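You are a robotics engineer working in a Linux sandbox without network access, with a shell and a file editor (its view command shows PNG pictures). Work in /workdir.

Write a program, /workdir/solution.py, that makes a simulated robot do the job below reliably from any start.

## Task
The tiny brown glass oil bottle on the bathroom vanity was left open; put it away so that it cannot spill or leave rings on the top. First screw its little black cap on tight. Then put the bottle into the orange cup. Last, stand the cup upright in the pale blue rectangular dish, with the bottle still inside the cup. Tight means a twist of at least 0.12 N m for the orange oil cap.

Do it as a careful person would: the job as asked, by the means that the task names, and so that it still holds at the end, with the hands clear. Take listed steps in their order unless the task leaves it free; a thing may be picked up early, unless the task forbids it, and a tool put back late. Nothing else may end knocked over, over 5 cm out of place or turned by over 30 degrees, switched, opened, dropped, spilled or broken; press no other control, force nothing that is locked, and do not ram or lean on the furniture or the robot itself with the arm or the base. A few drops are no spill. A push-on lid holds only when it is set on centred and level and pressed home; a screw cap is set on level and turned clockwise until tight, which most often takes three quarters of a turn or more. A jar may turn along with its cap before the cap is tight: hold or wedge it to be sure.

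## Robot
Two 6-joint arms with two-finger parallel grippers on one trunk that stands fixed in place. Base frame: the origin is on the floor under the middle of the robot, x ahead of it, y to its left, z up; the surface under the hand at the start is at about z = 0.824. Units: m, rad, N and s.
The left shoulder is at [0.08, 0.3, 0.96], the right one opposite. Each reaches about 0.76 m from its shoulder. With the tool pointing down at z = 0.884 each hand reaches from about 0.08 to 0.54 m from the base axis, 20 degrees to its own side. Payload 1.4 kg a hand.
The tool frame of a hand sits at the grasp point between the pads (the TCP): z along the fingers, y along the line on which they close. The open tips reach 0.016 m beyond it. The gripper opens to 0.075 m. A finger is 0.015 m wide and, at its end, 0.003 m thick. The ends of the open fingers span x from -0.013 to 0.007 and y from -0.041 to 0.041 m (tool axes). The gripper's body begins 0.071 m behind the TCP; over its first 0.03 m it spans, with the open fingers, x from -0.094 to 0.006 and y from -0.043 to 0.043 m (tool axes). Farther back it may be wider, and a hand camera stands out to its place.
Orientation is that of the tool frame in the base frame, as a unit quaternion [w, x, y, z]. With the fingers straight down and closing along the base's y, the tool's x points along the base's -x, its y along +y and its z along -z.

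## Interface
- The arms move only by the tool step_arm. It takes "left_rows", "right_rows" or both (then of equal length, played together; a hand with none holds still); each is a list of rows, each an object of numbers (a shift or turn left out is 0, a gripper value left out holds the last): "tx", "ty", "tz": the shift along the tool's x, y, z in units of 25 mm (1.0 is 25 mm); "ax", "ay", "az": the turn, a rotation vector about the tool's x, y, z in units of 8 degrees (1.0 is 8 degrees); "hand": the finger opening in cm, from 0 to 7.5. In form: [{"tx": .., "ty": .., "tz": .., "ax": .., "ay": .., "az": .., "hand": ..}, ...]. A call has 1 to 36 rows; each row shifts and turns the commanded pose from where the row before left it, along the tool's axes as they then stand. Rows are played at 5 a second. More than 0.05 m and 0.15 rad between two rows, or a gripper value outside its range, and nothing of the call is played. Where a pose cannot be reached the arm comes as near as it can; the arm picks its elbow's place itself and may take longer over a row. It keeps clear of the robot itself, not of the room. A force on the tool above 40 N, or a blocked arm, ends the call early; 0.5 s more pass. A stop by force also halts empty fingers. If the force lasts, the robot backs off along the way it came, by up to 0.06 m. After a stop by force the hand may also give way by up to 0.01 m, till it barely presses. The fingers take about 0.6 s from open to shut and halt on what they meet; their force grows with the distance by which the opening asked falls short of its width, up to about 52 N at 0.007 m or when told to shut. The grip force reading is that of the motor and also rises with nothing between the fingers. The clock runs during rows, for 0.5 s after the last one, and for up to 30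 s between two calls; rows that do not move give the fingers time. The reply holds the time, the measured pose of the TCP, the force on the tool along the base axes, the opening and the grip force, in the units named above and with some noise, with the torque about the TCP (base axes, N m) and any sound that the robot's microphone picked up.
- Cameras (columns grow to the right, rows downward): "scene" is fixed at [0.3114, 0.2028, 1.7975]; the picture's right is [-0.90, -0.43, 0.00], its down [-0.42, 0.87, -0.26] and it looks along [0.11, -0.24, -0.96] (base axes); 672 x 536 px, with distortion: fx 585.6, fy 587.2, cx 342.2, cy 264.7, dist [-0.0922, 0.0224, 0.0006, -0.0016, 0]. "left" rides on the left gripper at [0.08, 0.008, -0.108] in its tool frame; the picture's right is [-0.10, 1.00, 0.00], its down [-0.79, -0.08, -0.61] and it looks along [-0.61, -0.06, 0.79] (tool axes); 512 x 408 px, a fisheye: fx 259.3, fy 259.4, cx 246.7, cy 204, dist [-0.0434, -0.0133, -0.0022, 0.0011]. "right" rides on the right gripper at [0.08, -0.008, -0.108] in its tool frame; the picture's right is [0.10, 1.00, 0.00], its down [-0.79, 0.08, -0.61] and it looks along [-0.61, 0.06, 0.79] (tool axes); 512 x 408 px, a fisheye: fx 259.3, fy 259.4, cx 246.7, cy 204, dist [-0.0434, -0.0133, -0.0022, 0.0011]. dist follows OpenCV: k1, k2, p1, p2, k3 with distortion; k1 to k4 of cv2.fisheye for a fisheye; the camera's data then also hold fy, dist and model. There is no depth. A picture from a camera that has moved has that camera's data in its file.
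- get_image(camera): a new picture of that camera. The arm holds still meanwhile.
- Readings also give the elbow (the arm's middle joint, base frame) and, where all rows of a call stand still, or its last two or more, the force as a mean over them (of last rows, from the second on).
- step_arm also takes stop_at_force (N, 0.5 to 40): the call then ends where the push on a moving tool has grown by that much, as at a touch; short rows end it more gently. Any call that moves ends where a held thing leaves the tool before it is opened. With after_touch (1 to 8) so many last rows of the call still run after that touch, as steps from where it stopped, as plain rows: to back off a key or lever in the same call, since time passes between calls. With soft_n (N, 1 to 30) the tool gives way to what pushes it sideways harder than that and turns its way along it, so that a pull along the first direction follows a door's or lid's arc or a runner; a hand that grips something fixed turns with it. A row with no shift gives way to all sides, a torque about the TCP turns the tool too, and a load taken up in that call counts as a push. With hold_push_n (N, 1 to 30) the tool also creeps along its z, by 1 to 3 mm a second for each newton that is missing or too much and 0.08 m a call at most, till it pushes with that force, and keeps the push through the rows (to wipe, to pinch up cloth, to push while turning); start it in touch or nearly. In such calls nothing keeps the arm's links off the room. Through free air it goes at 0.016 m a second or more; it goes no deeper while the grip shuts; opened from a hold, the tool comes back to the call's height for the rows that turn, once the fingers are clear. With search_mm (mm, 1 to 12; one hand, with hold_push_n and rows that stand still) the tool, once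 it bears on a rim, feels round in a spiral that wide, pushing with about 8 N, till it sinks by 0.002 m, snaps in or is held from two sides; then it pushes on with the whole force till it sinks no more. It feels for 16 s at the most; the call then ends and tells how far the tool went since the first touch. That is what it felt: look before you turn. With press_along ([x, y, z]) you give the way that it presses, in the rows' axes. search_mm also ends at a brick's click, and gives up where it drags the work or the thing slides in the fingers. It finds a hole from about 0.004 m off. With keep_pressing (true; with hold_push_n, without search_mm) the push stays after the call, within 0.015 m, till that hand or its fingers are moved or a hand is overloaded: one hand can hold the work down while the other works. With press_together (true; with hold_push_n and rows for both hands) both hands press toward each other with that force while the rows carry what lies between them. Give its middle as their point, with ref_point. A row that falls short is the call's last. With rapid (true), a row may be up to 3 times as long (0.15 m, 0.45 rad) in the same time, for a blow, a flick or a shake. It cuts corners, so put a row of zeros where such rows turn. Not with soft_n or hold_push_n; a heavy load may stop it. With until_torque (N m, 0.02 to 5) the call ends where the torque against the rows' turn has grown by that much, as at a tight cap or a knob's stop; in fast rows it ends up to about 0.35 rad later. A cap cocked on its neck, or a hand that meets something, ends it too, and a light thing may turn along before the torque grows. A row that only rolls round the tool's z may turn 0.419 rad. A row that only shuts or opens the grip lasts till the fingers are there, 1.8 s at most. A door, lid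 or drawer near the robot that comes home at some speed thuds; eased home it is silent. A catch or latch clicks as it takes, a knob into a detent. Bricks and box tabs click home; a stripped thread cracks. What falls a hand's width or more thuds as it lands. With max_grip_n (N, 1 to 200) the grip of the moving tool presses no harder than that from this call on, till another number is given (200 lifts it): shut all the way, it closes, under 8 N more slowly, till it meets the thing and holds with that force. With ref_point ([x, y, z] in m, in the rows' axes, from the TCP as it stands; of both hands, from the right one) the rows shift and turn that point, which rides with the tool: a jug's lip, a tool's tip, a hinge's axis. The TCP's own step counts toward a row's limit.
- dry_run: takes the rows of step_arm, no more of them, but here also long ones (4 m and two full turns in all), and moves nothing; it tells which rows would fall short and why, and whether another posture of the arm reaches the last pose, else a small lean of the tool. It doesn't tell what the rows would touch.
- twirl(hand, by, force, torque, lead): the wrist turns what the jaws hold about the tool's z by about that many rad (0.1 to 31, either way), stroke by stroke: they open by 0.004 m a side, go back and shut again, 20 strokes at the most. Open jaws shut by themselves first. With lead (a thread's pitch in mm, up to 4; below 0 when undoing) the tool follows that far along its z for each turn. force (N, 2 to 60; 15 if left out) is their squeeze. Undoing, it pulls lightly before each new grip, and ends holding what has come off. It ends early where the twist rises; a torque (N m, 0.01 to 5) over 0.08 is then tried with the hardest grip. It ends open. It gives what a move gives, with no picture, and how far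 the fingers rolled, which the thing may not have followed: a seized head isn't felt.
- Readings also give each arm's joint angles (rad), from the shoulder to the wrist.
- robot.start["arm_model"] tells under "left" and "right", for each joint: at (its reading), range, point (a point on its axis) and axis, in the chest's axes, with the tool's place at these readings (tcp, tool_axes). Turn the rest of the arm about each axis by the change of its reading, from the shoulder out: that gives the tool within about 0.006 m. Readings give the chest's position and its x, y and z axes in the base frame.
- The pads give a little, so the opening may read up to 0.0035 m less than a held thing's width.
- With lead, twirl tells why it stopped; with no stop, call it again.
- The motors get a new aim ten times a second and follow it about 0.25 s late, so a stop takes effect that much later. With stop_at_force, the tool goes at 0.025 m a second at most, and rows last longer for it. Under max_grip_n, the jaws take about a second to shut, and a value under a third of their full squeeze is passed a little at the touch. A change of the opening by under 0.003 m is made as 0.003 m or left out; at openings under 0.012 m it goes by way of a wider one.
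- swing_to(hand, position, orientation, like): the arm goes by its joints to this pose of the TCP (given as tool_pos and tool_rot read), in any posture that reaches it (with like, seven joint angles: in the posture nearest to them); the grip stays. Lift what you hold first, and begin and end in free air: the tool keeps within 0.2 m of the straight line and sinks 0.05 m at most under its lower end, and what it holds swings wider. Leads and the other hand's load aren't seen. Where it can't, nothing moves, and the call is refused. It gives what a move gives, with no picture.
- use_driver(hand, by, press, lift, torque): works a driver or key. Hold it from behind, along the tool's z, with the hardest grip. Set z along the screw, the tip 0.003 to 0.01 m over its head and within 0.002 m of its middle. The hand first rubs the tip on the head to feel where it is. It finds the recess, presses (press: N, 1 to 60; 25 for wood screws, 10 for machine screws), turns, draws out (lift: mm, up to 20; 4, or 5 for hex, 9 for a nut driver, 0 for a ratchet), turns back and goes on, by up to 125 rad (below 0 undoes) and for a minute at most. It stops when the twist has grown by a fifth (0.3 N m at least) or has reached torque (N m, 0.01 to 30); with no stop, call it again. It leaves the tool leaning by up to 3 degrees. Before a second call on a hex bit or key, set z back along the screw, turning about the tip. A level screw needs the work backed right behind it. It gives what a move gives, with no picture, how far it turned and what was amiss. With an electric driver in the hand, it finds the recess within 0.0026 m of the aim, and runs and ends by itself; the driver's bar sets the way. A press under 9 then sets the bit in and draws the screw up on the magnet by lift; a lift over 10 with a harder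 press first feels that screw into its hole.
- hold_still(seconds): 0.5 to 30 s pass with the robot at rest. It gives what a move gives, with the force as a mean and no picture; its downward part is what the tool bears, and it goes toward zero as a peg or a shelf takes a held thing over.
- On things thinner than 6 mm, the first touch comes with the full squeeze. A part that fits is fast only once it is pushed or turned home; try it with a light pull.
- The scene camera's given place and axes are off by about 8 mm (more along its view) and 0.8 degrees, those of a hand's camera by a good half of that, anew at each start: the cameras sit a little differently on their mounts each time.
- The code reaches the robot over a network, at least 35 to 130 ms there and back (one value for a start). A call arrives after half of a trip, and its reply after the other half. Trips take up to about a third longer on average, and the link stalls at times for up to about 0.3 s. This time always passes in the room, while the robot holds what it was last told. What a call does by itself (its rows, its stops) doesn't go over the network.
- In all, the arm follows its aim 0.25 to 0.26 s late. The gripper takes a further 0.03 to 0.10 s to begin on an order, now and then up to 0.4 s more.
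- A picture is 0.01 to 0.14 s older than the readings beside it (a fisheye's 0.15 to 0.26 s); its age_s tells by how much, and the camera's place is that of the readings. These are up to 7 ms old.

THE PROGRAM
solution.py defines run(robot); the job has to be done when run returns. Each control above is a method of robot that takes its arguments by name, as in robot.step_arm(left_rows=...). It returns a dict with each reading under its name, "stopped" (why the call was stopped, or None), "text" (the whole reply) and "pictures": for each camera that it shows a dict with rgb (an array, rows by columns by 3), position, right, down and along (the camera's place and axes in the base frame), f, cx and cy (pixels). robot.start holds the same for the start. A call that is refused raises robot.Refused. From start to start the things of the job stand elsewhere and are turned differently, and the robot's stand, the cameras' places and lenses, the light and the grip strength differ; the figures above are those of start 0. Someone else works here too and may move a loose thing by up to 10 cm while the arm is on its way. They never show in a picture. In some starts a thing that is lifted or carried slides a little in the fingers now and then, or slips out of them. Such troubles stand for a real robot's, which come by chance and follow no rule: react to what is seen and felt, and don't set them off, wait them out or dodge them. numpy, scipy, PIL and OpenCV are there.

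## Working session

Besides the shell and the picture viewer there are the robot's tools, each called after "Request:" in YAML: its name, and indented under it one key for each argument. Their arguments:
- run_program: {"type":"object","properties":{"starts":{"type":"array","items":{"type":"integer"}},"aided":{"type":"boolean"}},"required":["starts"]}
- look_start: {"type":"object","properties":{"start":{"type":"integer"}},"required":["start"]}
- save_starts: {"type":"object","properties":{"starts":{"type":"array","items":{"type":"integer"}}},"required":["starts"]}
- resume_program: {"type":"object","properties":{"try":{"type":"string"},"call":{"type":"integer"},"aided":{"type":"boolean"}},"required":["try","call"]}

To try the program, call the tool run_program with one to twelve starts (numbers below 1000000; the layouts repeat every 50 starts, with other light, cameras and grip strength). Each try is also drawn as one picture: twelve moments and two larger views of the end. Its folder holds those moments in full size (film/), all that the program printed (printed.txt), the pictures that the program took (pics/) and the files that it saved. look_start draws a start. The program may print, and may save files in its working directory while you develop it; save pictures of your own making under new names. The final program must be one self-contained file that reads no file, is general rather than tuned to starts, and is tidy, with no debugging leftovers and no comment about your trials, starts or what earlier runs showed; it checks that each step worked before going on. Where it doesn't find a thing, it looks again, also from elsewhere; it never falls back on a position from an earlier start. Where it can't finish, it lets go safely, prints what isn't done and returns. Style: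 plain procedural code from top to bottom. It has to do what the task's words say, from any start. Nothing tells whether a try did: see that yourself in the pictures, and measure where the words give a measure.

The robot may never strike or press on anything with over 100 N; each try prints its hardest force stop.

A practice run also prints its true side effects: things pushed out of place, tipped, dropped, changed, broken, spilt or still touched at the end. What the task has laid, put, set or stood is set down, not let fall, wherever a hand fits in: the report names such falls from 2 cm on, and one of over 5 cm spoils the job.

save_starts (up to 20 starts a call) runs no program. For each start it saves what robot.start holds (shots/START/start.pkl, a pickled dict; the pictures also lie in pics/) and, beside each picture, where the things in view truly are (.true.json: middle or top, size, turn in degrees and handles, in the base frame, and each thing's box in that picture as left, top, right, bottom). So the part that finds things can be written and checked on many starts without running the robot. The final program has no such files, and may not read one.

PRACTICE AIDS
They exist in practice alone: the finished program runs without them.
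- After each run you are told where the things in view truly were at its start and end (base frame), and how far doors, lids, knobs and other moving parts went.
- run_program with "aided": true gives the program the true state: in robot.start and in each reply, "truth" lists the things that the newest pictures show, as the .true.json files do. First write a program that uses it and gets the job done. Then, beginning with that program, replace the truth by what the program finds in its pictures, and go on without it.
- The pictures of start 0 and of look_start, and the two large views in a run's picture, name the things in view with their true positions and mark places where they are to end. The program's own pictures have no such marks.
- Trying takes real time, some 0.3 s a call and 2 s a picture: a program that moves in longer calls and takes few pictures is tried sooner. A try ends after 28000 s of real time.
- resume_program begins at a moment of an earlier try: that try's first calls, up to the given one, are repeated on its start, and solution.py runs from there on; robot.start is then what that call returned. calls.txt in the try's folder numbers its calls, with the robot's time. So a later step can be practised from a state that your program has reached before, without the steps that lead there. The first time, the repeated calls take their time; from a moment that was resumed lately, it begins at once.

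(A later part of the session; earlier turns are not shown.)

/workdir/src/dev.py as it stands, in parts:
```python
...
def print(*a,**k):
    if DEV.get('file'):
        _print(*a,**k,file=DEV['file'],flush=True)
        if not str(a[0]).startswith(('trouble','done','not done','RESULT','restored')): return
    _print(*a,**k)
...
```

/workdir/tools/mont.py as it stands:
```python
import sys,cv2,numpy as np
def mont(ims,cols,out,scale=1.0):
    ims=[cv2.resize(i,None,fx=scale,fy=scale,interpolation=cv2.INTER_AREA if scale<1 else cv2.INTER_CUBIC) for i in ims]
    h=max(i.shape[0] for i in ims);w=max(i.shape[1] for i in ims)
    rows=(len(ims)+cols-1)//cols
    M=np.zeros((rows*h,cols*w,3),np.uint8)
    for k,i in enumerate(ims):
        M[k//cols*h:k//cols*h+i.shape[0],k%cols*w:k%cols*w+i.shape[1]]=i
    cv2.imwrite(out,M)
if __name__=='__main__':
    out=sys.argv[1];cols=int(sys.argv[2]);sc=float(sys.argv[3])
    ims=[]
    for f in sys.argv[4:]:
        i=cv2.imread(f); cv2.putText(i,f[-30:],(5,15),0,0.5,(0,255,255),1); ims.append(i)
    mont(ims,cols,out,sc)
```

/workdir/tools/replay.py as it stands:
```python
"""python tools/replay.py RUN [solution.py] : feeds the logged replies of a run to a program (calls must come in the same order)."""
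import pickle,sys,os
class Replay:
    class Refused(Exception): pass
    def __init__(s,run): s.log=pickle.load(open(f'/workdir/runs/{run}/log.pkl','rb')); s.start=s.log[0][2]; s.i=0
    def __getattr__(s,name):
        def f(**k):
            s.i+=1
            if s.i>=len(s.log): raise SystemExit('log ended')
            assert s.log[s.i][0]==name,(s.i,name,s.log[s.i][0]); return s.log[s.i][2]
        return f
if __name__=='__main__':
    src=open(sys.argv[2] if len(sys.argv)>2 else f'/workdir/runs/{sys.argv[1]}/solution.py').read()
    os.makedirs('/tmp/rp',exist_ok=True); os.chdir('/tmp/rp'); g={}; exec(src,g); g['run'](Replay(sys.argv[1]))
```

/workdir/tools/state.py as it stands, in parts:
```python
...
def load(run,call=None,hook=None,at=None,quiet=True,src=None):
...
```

```bash
cd /workdir && awk '/> seat_cap/{f=1} /> put_back/{f=0} f' runs/021_start9/dev.txt | cut -c1-150 | head -50
```

```text
> seat_cap [-1.292, 0.279] call 46 t=74
 pic18 left fingers:0.77/0.86 cup:0.71/1.00 bottle:0.90/1.00 cap:1.00/0.51 | cap[-6.8  6.   0.9]t1/0 bottle[-6.9  5.3 -1.7]t1/0 cup[-7.5  6.  -0.4]t0/
   ease -14.7 rel [-6.1 -0.8 21.5] ctr [-5.9 -0.5 60. ] TRUE [-6. -0. 58.] 0 0
 pic19 left fingers:0.77/0.86 cup:0.71/1.00 bottle:0.92/1.00 cap:1.00/0.50 | cap[-6.9  6.3  0.6]t0/0 bottle[-7.   5.5 -1.5]t1/0 cup[-7.5  6.2 -0.4]t0/
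   ease -11.6 rel [-6.  -1.2 11.9] ctr [-5.7 -0.9 50.4] TRUE [-6. -2. 48.] 0 0
   ease -1.3 rel [-6.   0.2  9.3] ctr [-5.7  0.5 47.8] TRUE [-6.  1. 46.] 0 0
   ease -20.6 rel [-6.8 -2.4  0.2] ctr [-6.5 -2.  38.7] TRUE [-7. -1. 37.] 1 0
   ease 22.1 rel [-7.8 -3.3  7.4] ctr [-7.4 -2.9 45.9] TRUE [-7. -3. 43.] 1 0
   ease -6.3 rel [-5.   0.   0.9] ctr [-6.8  0.4 39.1] TRUE [-5. -1. 36.] 15 0
   ease 3.6 rel [-5.2 -1.4  5.9] ctr [-7.1 -1.  44.1] TRUE [-6. -2. 42.] 16 0
   ease 0.2 rel [-4.4 -0.7  8.3] ctr [-6.3 -0.4 46.5] TRUE [-5. -1. 44.] 16 0
   ease -19.7 rel [-5.1  0.3 -1.5] ctr [-7.   0.6 36.8] TRUE [-6.  1. 35.] 16 0
   ease 0.3 rel [-1.5 -0.2 -1. ] ctr [-3.4  0.1 37.2] TRUE [-4.  0. 35.] 16 0
   ease -0.3 rel [ 2.2 -0.2 -4.5] ctr [ 0.4  0.3 33.7] TRUE [ 0.  0. 32.] 6 1
   ease -2.7 rel [-0.6  0.1 -3.5] ctr [-0.3  0.5 35. ] TRUE [ 1. -0. 32.] 7 1
   ease 26.8 rel [-1.3  1.8  7.8] ctr [-0.8  2.  46.3] TRUE [ 2.  1. 42.] 7 1
   ease -4.9 rel [-4.6  2.1  3.5] ctr [-6.3  2.4 41.7] TRUE [-1.  1. 38.] 9 1
   ease 2.1 rel [-5.3  0.3  7.3] ctr [-7.   0.6 45.5] TRUE [-3. -0. 42.] 10 1
   ease -0.4 rel [-3.7  3.6  8.7] ctr [-5.4  3.9 47. ] TRUE [-1.  2. 44.] 10 1
   ease -20.3 rel [-4.6  0.5 -0.4] ctr [-6.3  0.9 37.8] TRUE [-3. -0. 36.] 10 1
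   ease -0.3 rel [-2.1 -0.3 -3.6] ctr [-3.9  0.1 34.7] TRUE [ 0.  0. 31.] 0 0
   ease -2.7 rel [-3.6  0.2 -3.2] ctr [-3.3  0.7 35.3] TRUE [ 0.  0. 31.] 0 0
   ease 26.4 rel [-5.3  1.1 -0.6] ctr [-4.4  0.9 37.9] TRUE [-0. -1. 31.] 1 1
   ease -1.8 rel [-5.6  0.2 -1.6] ctr [-7.   0.  36.7] TRUE [ 1. -0. 31.] 1 1
   ease 5.6 rel [-6.8 -0.6 -1.1] ctr [-7.8 -1.3 37.2] TRUE [ 1. -1. 31.] 2 2
   ease 2.3 rel [-4.8 -1.2 -0.8] ctr [-5.7 -2.  37.4] TRUE [ 1. -0. 32.] 2 3
   ease -11.7 rel [-5.1 -2.2 -2.1] ctr [-6.2 -2.8 36.2] TRUE [ 1. -1. 32.] 2 2
   ease -2.0 rel [-3.4 -1.9 -2.3] ctr [-4.6 -2.4 36. ] TRUE [-0. -1. 31.] 1 1
   ease -1.1 rel [-1.4 -1.3 -2.2] ctr [-2.7 -1.4 36.1] TRUE [ 0.  0. 32.] 1 1
   ease -1.8 rel [ 2.1  0.4 -2.3] ctr [ 0.7  0.3 36. ] TRUE [ 1. -0. 32.] 1 1
   ease -1.0 rel [ 3.8  0.7 -2.5] ctr [ 2.3  0.9 35.8] TRUE [ 0.  0. 32.] 0 0
   ease -4.7 rel [-1.   0.1 -1.8] ctr [-0.6  0.1 36.7] TRUE [ 1. -0. 31.] 1 1
   ease 28.1 rel [-1.8  0.3  0.2] ctr [-0.6 -0.3 38.7] TRUE [ 1. -1. 32.] 2 2
   ease 0.0 rel [-3.1  0.1  0.5] ctr [-4.  -0.6 38.7] TRUE [ 1. -1. 31.] 2 2
   ease 3.8 rel [-3.9 -1.   0.6] ctr [-4.7 -2.  38.8] TRUE [ 1. -1. 31.] 3 3
   ease 1.5 rel [-3.4 -1.4  0.2] ctr [-3.9 -2.7 38.4] TRUE [ 1. -1. 32.] 3 4
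   ease -12.4 rel [-3.8 -1.7 -0.5] ctr [-4.5 -2.9 37.7] TRUE [ 1. -1. 31.] 3 3
   ease -1.8 rel [-2.7 -1.9 -0.8] ctr [-3.5 -2.8 37.5] TRUE [ 1. -1. 32.] 3 3
   ease -1.6 rel [-0.4 -1.  -0.8] ctr [-1.4 -1.7 37.5] TRUE [ 1. -0. 32.] 2 2
   ease -1.8 rel [ 2.1  0.2 -0.7] ctr [ 1.  -0.4 37.5] TRUE [ 1. -1. 31.] 2 2
   ease -1.3 rel [ 4.5  0.2 -0.9] ctr [ 3.2 -0.2 37.4] TRUE [ 0.  0. 31.] 2 1
   ease -4.2 rel [-0.2  0.4  0.1] ctr [ 0.7 -0.1 38.6] TRUE [ 1. -1. 31.] 2 2
   ease 28.1 rel [-1.   0.8  2.4] ctr [ 0.6 -0.6 40.9] TRUE [ 1. -2. 31.] 4 4
   ease 1.6 rel [-1.7  1.3  1.9] ctr [-2.1 -0.1 40.2] TRUE [ 1. -1. 32.] 3 4
   ease 3.2 rel [-1.3  0.1  1.9] ctr [-1.7 -1.5 40.1] TRUE [ 2. -2. 32.] 4 4
   ease 1.4 rel [-2.1  0.1  1.9] ctr [-2.3 -1.8 40.1] TRUE [ 2. -2. 31.] 4 5
   ease -14.1 rel [-2.5  0.6  0.7] ctr [-2.9 -1.  38.9] TRUE [ 2. -2. 32.] 4 4
   ease -2.3 rel [-1.   0.2  0.3] ctr [-1.6 -1.1 38.6] TRUE [ 2. -2. 32.] 3 3
   ease -2.1 rel [0.9 1.  0.2] ctr [ 0.1  0.  38.5] TRUE [ 1. -1. 31.] 3 3
   ease -2.5 rel [3.6 1.6 0. ] ctr [ 2.6  0.8 38.3] TRUE [ 1. -1. 31.] 2 2
```

```bash
cd /workdir && awk '/> seat_cap/{f=1} /> put_back/{f=0} f' runs/021_start5/dev.txt | cut -c1-130 | head -42; echo; awk '/> seat_cap/{f=1} /> twist_cap/{f=0} f' runs/021_start11/dev.txt | grep ease | cut -c1-130 | sed -n 3,14p
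```

```text
> seat_cap [-1.745, -0.279] call 71 t=124
 pic26 left fingers:0.80/0.87 bottle:1.00/0.80 cap:1.00/0.33 | cap[ 3.2 -0.2  1.6]t1/1 bottle[ 1.7 -1.5 -0.7]t1/0 cup[ 1.2 -2.5 -0
   ease -12.5 rel [ 6.5  0.9 24. ] ctr [ 6.6  1.2 62.5] TRUE [ 7.  0. 60.] 0 0
 pic27 left fingers:0.81/0.87 bottle:0.89/0.79 cap:1.00/0.38 | cap[3.2 0.2 0.6]t0/0 bottle[ 1.6 -1.4 -0.7]t0/0 cup[ 1.3 -2.4 -0.5]
   ease -13.1 rel [ 4.2 -0.8  9.1] ctr [ 4.3 -0.5 47.6] TRUE [ 5. -1. 45.] 1 0
   ease 0.5 rel [ 4.8 -0.3  8.3] ctr [ 5.   0.  46.8] TRUE [ 6. -1. 44.] 1 0
   ease -20.8 rel [ 5.7 -0.2  1. ] ctr [ 5.8  0.2 39.5] TRUE [ 6. -1. 37.] 1 0
   ease 23.9 rel [ 4.5 -0.5 11.8] ctr [ 4.6 -0.2 50.3] TRUE [ 5. -1. 47.] 1 0
   ease -3.5 rel [ 5.   0.2 10.8] ctr [ 7.2  0.4 49. ] TRUE [ 7. -1. 45.] 16 0
   ease -2.7 rel [4.7 0.5 5.3] ctr [ 7.   0.8 43.5] TRUE [ 7. -1. 40.] 17 0
   ease 1.2 rel [ 3.6 -0.8  7.4] ctr [ 5.9 -0.5 45.6] TRUE [ 6. -2. 42.] 17 0
   ease -16.6 rel [ 3.2 -0.5  0.2] ctr [ 5.5 -0.2 38.3] TRUE [ 5. -1. 35.] 17 0
   ease -0.0 rel [1.1 0.1 0.1] ctr [ 3.3  0.3 38.3] TRUE [ 4. -1. 35.] 16 0
   ease -0.1 rel [-3.4  1.5 -2.5] ctr [-1.2  1.8 35.7] TRUE [-2.  1. 32.] 7 2
   ease -4.3 rel [-2.   0.7 -1.4] ctr [-1.8  1.  37.1] TRUE [-3.  0. 33.] 20 2
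   ease 24.1 rel [-1.4  0.   7. ] ctr [-1.3  0.4 45.5] TRUE [-3. -1. 41.] 20 2
   ease -3.2 rel [4.7 1.7 8.7] ctr [ 7.   1.9 46.9] TRUE [ 4.  2. 43.] 6 2
   ease -17.5 rel [4.4 1.8 3.6] ctr [ 6.7  2.1 41.8] TRUE [ 4.  2. 38.] 5 2
   ease -0.1 rel [2.7 2.9 3.5] ctr [ 4.9  3.1 41.7] TRUE [ 4.  3. 38.] 6 2
   ease -0.1 rel [0.7 3.9 3.7] ctr [ 2.9  4.1 41.9] TRUE [ 4.  3. 38.] 6 2
   ease -0.0 rel [-3.4  3.5  3. ] ctr [-1.3  3.7 41.3] TRUE [-2.  3. 38.] 7 2
   ease 0.3 rel [-7.3  3.4  2.4] ctr [-5.1  3.7 40.7] TRUE [-5.  2. 38.] 7 2
   ease -4.5 rel [-4.6  1.5  1.3] ctr [-4.4  1.8 39.8] TRUE [-6.  2. 37.] 20 2
   ease 24.7 rel [-3.9  0.5  8.8] ctr [-3.7  0.8 47.3] TRUE [-4.  0. 43.] 20 2
   ease -3.4 rel [ 4.9 -2.1  8.6] ctr [ 7.2 -1.8 46.8] TRUE [ 4. -1. 43.] 5 2
   ease -17.2 rel [ 4.5 -1.5  2.8] ctr [ 6.9 -1.2 41. ] TRUE [ 4. -1. 38.] 3 2
   ease 0.0 rel [ 3.1 -0.9  2.8] ctr [ 5.4 -0.7 41. ] TRUE [ 4. -1. 38.] 4 2
   ease -0.1 rel [ 0.4 -0.1  2.7] ctr [ 2.6  0.  40.9] TRUE [ 2. -2. 38.] 5 2
   ease 0.0 rel [-4.3 -1.4  1.9] ctr [-2.  -1.2 40.1] TRUE [-3. -3. 37.] 4 2
   ease 0.0 rel [-9.2 -1.2  1.6] ctr [-7.  -1.  39.8] TRUE [-7. -2. 37.] 5 2
   ease -4.5 rel [-5.6 -1.2 -0.2] ctr [-5.4 -0.9 38.3] TRUE [-8. -0. 35.] 18 2
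   ease 24.1 rel [-5.2 -1.3  7.2] ctr [-5.  -1.  45.7] TRUE [-7. -1. 42.] 18 2
   ease -3.3 rel [4.8 1.  7.5] ctr [ 7.1  1.2 45.7] TRUE [ 4.  2. 42.] 3 2
   ease -16.5 rel [4.3 0.5 2.9] ctr [ 6.6  0.8 41.1] TRUE [ 5.  1. 38.] 3 1
   ease -0.0 rel [2.4 1.7 2.8] ctr [ 4.6  1.9 41.1] TRUE [ 4.  1. 38.] 4 1
   ease -0.1 rel [0.2 1.9 2.7] ctr [ 2.3  2.1 40.9] TRUE [ 2.  1. 38.] 4 1
   ease 0.0 rel [-4.4  1.6  1.6] ctr [-2.3  1.9 39.9] TRUE [-3.  0. 37.] 4 1
   ease 0.1 rel [-8.3  1.1  1.3] ctr [-6.1  1.4 39.6] TRUE [-6. -0. 37.] 4 1
   ease -4.5 rel [-4.2  0.3 -0.5] ctr [-4.   0.6 38. ] TRUE [-7.  1. 35.] 18 1
   ease 24.2 rel [-3.8 -1.2  7.3] ctr [-3.6 -0.9 45.8] TRUE [-5. -2. 42.] 18 1
   ease -3.3 rel [5.3 2.9 6.6] ctr [ 7.6  3.2 44.8] TRUE [ 5.  3. 41.] 3 1
   ease -15.8 rel [3.9 4.3 2.8] ctr [ 6.3  4.6 41. ] TRUE [ 4.  4. 38.] 3 1

   ease -0.0 rel [ 5.3 -0.4  8.4] ctr [ 5.5  0.1 46.9] TRUE [ 6. -1. 46.] 1 0
   ease -23.0 rel [ 4.  -2.1 -0.5] ctr [ 4.4 -1.6 38. ] TRUE [ 5. -2. 37.] 1 0
   ease 24.4 rel [ 3.1 -2.6  9.7] ctr [ 3.5 -2.1 48.2] TRUE [ 4. -4. 46.] 1 0
   ease -5.9 rel [ 3.6 -0.6  8.3] ctr [ 6.1 -0.  46.5] TRUE [ 5. -0. 45.] 15 0
   ease -2.2 rel [5.7 0.4 4.5] ctr [ 8.3  0.9 42.7] TRUE [ 8. -1. 41.] 16 0
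   ease 0.6 rel [ 4.8 -1.3  3.7] ctr [ 7.3 -0.8 41.9] TRUE [ 7. -3. 40.] 16 0
   ease -16.5 rel [ 1.4 -0.5 -2.3] ctr [ 3.9  0.1 35.9] TRUE [ 4. -1. 35.] 16 0
   ease 0.0 rel [-2.2  1.1 -3.9] ctr [ 0.3  1.5 34.2] TRUE [ 0.  1. 31.] 1 1
   ease -0.1 rel [-3.8  1.2 -3.7] ctr [-1.5  1.7 34.5] TRUE [ 0.  0. 31.] 0 0
   ease -0.2 rel [-5.5  0.7 -3.9] ctr [-3.4  1.2 34.3] TRUE [ 0.  0. 31.] 1 0
   ease -0.1 rel [-6.9 -0.4 -3.9] ctr [-4.9  0.1 34.3] TRUE [ 0.  0. 31.] 1 0
   ease -2.4 rel [-4.6 -0.9 -3.8] ctr [-4.6 -0.4 34.7] TRUE [-1.  1. 31.] 1 0
```

```bash
cd /workdir && grep -n "" runs/021_start6/dev.txt | sed -n 1,75p | cut -c1-210 | awk 'NR>14' | head -50; echo; head -14 runs/021_start10/dev.txt | cut -c1-200
```

```text
15:> put_cap_on [] call 20 t=36
16:> locate ['cup', 'bottle', 'cap'] call 20 t=36
17: pic8 scene cup:0.97/0.90 bottle:0.80/1.00 | cap[10.5 -4.6  0. ]t0/0 bottle[ 7.1 -2.8  0.4]t0/0 cup[ 8.6 -3.8 -0.4]t0/0 0.2s
18: pic9 left fingers:0.99/0.94 cup:0.39/1.00! bottle:0.06/0.42! |  bottle[ 7.1 -2.8  0.4]t0/0 cup[ 8.6 -3.9 -0.4]t0/0 0.2s
19:   search left cup [577.03 159.34 829.  ] 0.39
20:   search left bottle [468.57  11.71 829.  ] 0.51
21:   search left cap [616.91 207.47 829.  ] 0.85
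22:> move_cup_aside [] call 24 t=44
23:> shift_thing ['cup', [0.545, 0.11, 0.829], (45, 50, 55, 60, 40, 65, 30)] call 24 t=44
24:> grasp ['left', 'cup', -0.264, 0.785] call 24 t=44
25: pic10 left fingers:0.96/1.00 cup:0.69/1.00 bottle:0.92/1.00 cap:0.21/1.00! | cap[-23.3   2.2  -0. ]t0/0 bottle[ 7.1 -2.7  0.4]t0/0 cup[ 8.6 -3.4 -0.4]t0/0 0.3s
26:   search left cap [650.64 200.63 829.  ] 0.99
27:trouble: something has been moved
28:> let_go ['left'] call 27 t=48
29:> let_go ['right'] call 30 t=55
30:> let_go ['left'] call 30 t=55
31:> let_go ['right'] call 30 t=55
32:> put_cap_on [] call 30 t=55
33:> locate ['cup', 'bottle', 'cap'] call 30 t=55
34: pic11 scene cup:0.97/0.88 bottle:0.80/1.00 cap:0.33/0.29! | cap[10.8 -4.5 -0. ]t0/0 bottle[ 7.1 -2.7  0.4]t0/0 cup[ 8.7 -3.5 -0.4]t0/0 0.3s
35:   search scene cap [657.85 204.63 829.  ] 0.57
36: pic12 left fingers:1.00/0.88 cup:0.14/0.93! bottle:0.00/0.37! |  bottle[ 7.1 -2.7  0.4]t0/0 cup[ 8.7 -3.5 -0.4]t0/0 0.2s
37:   search left cup [557.53 168.51 829.  ] 0.34
38:   search left bottle [461.95  24.68 829.  ] 0.48
39:   search left cap [601.51 212.25 829.  ] 0.61
40:> move_cup_aside [] call 34 t=63
41:> shift_thing ['cup', [0.545, 0.11, 0.829], (45, 50, 55, 60, 40, 65, 30)] call 34 t=63
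42:> grasp ['left', 'cup', -0.262, 0.785] call 34 t=63
43: pic13 left fingers:0.98/1.00 cup:0.70/1.00 bottle:0.91/1.00 cap:0.00/1.00! | cap[-36.6   6.3  -0.1]t0/0 bottle[ 6.8 -2.3  0.4]t0/0 cup[ 8.3 -2.6 -0.4]t0/0 0.3s
44:   search left cap [652.1 202.  829. ] 0.97
45:trouble: something has been moved
46:> let_go ['left'] call 37 t=68
47:> let_go ['right'] call 40 t=74
48:> let_go ['left'] call 40 t=74
49:> let_go ['right'] call 40 t=74
50:> put_cap_on [] call 40 t=74
51:> locate ['cup', 'bottle', 'cap'] call 40 t=74
52: pic14 scene cup:0.97/0.88 bottle:0.79/1.00 cap:0.50/0.29! | cap[10.7 -3.6 -0. ]t0/0 bottle[ 6.9 -2.3  0.4]t0/0 cup[ 8.4 -2.7 -0.4]t0/0 0.3s
53:   search scene cap [657.85 204.63 829.  ] 0.57
54: pic15 left fingers:1.00/0.91 cup:0.40/1.00! bottle:0.01/0.38! |  bottle[ 6.9 -2.3  0.4]t0/0 cup[ 8.4 -2.7 -0.4]t0/0 0.2s
55:   search left cup [578.49 160.7  829.  ] 0.46
56:   search left bottle [471.3    8.79 829.  ] 0.52
57:   search left cap [622.57 207.27 829.  ] 0.81
58:> move_cup_aside [] call 44 t=82
59:> shift_thing ['cup', [0.56, 0.124, 0.829], (45, 50, 55, 60, 40, 65, 30)] call 44 t=82
60:> grasp ['left', 'cup', -0.262, 0.785] call 44 t=82
61: pic16 left fingers:0.97/1.00 cup:0.70/1.00 bottle:0.90/1.00 cap:0.23/1.00! | cap[-17.9   2.3  -0. ]t0/0 bottle[ 6.7 -2.1  0.4]t0/0 cup[ 8.2 -2.3 -0.4]t0/0 0.3s
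62:   search left cap [652.1 202.  829. ] 0.99
63:trouble: something has been moved
64:> let_go ['left'] call 47 t=86

> survey [] call 0 t=0
> locate ['cup', 'bottle'] call 4 t=5
 pic1 scene  |    0.0s
   search scene cup [422.12 -46.99 829.  ] 0.13
   search scene bottle [ 798.48 -274.01  829.  ] 0.93
   search scene cap [ 677.38 -315.2   829.  ] 0.75
 pic2 left fingers:0.84/0.99 |  bottle[ 349.3 -250.6    0.5]t0/0  1.1s
   search left cup [405.58  27.76 829.  ] 0.11
   search left cap [489.92 -40.44 829.  ] 0.55
 pic3 left fingers:0.83/1.00 bottle:0.61/1.00 |  bottle[ 341.7 -254.     0.5]t0/0  0.1s
   search left cup [394.42  16.3  829.  ] 0.06
   search left cap [360.57 -98.71 829.  ] 0.71
 pic4 right fingers:0.88/1.00 bottle:0.49/1.00 | cap[-277.8 -304.7   -0. ]t0/0 bottle[ 349.  -246.9    0.5]t0/0  1.2s
   search right cup [431.19  16.78 829.  ] 0.34
```

```bash
cd /workdir && ls runs/021_start10/pics | head -5; cat > /tmp/v.py <<'E'
import sys; sys.path.insert(0,'/workdir/tools')
from state import *
import numpy as np
def hook(g,i,name,k):
    if g['S'].get('vanity') is not None: print(i,name,g['S']['vanity'][0],np.degrees(g['bearing'](g['S']['vanity'][1][:,0])),g['S']['white'])
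g=load('021_start10',5,hook)
E
python3 /tmp/v.py; python3 tools/mont.py /tmp/m.png 2 0.5 runs/021_start10/o001.jpg runs/021_start6/o009.jpg
```

```text
000_left.json
000_left.png
000_right.json
000_right.png
000_scene.json
2 step_arm [ 0.31 -0.07  0.83] -44.5 {'scene': array([1.11, 1.  , 0.89], dtype=float32)}
3 step_arm [ 0.31 -0.07  0.83] -44.5 {'scene': array([1.11, 1.  , 0.89], dtype=float32)}
4 get_image [ 0.31 -0.07  0.83] -44.5 {'scene': array([1.11, 1.  , 0.89], dtype=float32)}
5 get_image [ 0.7  -0.45  0.83] 45.75 {'scene': array([1.11, 1.  , 0.89], dtype=float32)}
6 step_arm [ 0.7  -0.45  0.83] 45.75 {'scene': array([1.11, 1.  , 0.89], dtype=float32)}
```

View /tmp/m.png

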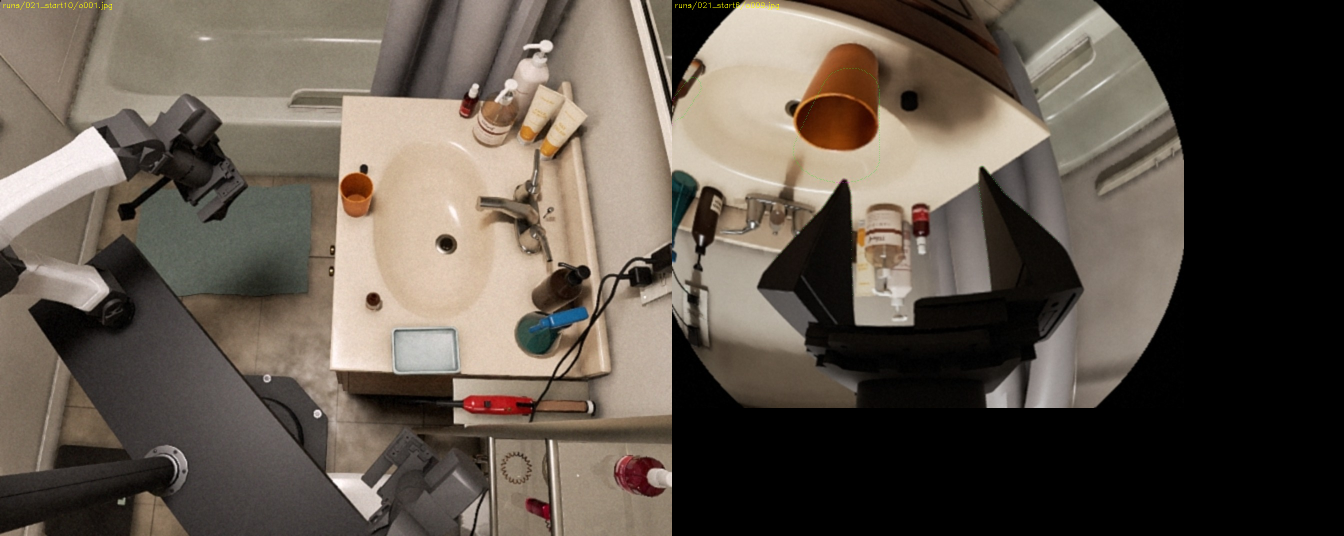

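```bash
cd /workdir; ls; wc -l src/*; cat mk.sh
```

```text
best_v1.py
best_v2.py
exp
hull.pkl
mk.sh
old
pics
runs
shots
solution.py
src
src_bak1
src_bak2
src_bak3
start0
tools
view
  372 src/a_base.py
  424 src/b_see.py
  218 src/c_move.py
   88 src/d_look.py
   85 src/dev.py
  211 src/e_job.py
  195 src/f_cap.py
  151 src/g_run.py
 1744 total
#!/bin/sh
cd /workdir; cat src/a_base.py src/b_see.py src/c_move.py src/d_look.py src/e_job.py src/f_cap.py src/g_run.py "$@" src/dev.py > solution.py
```

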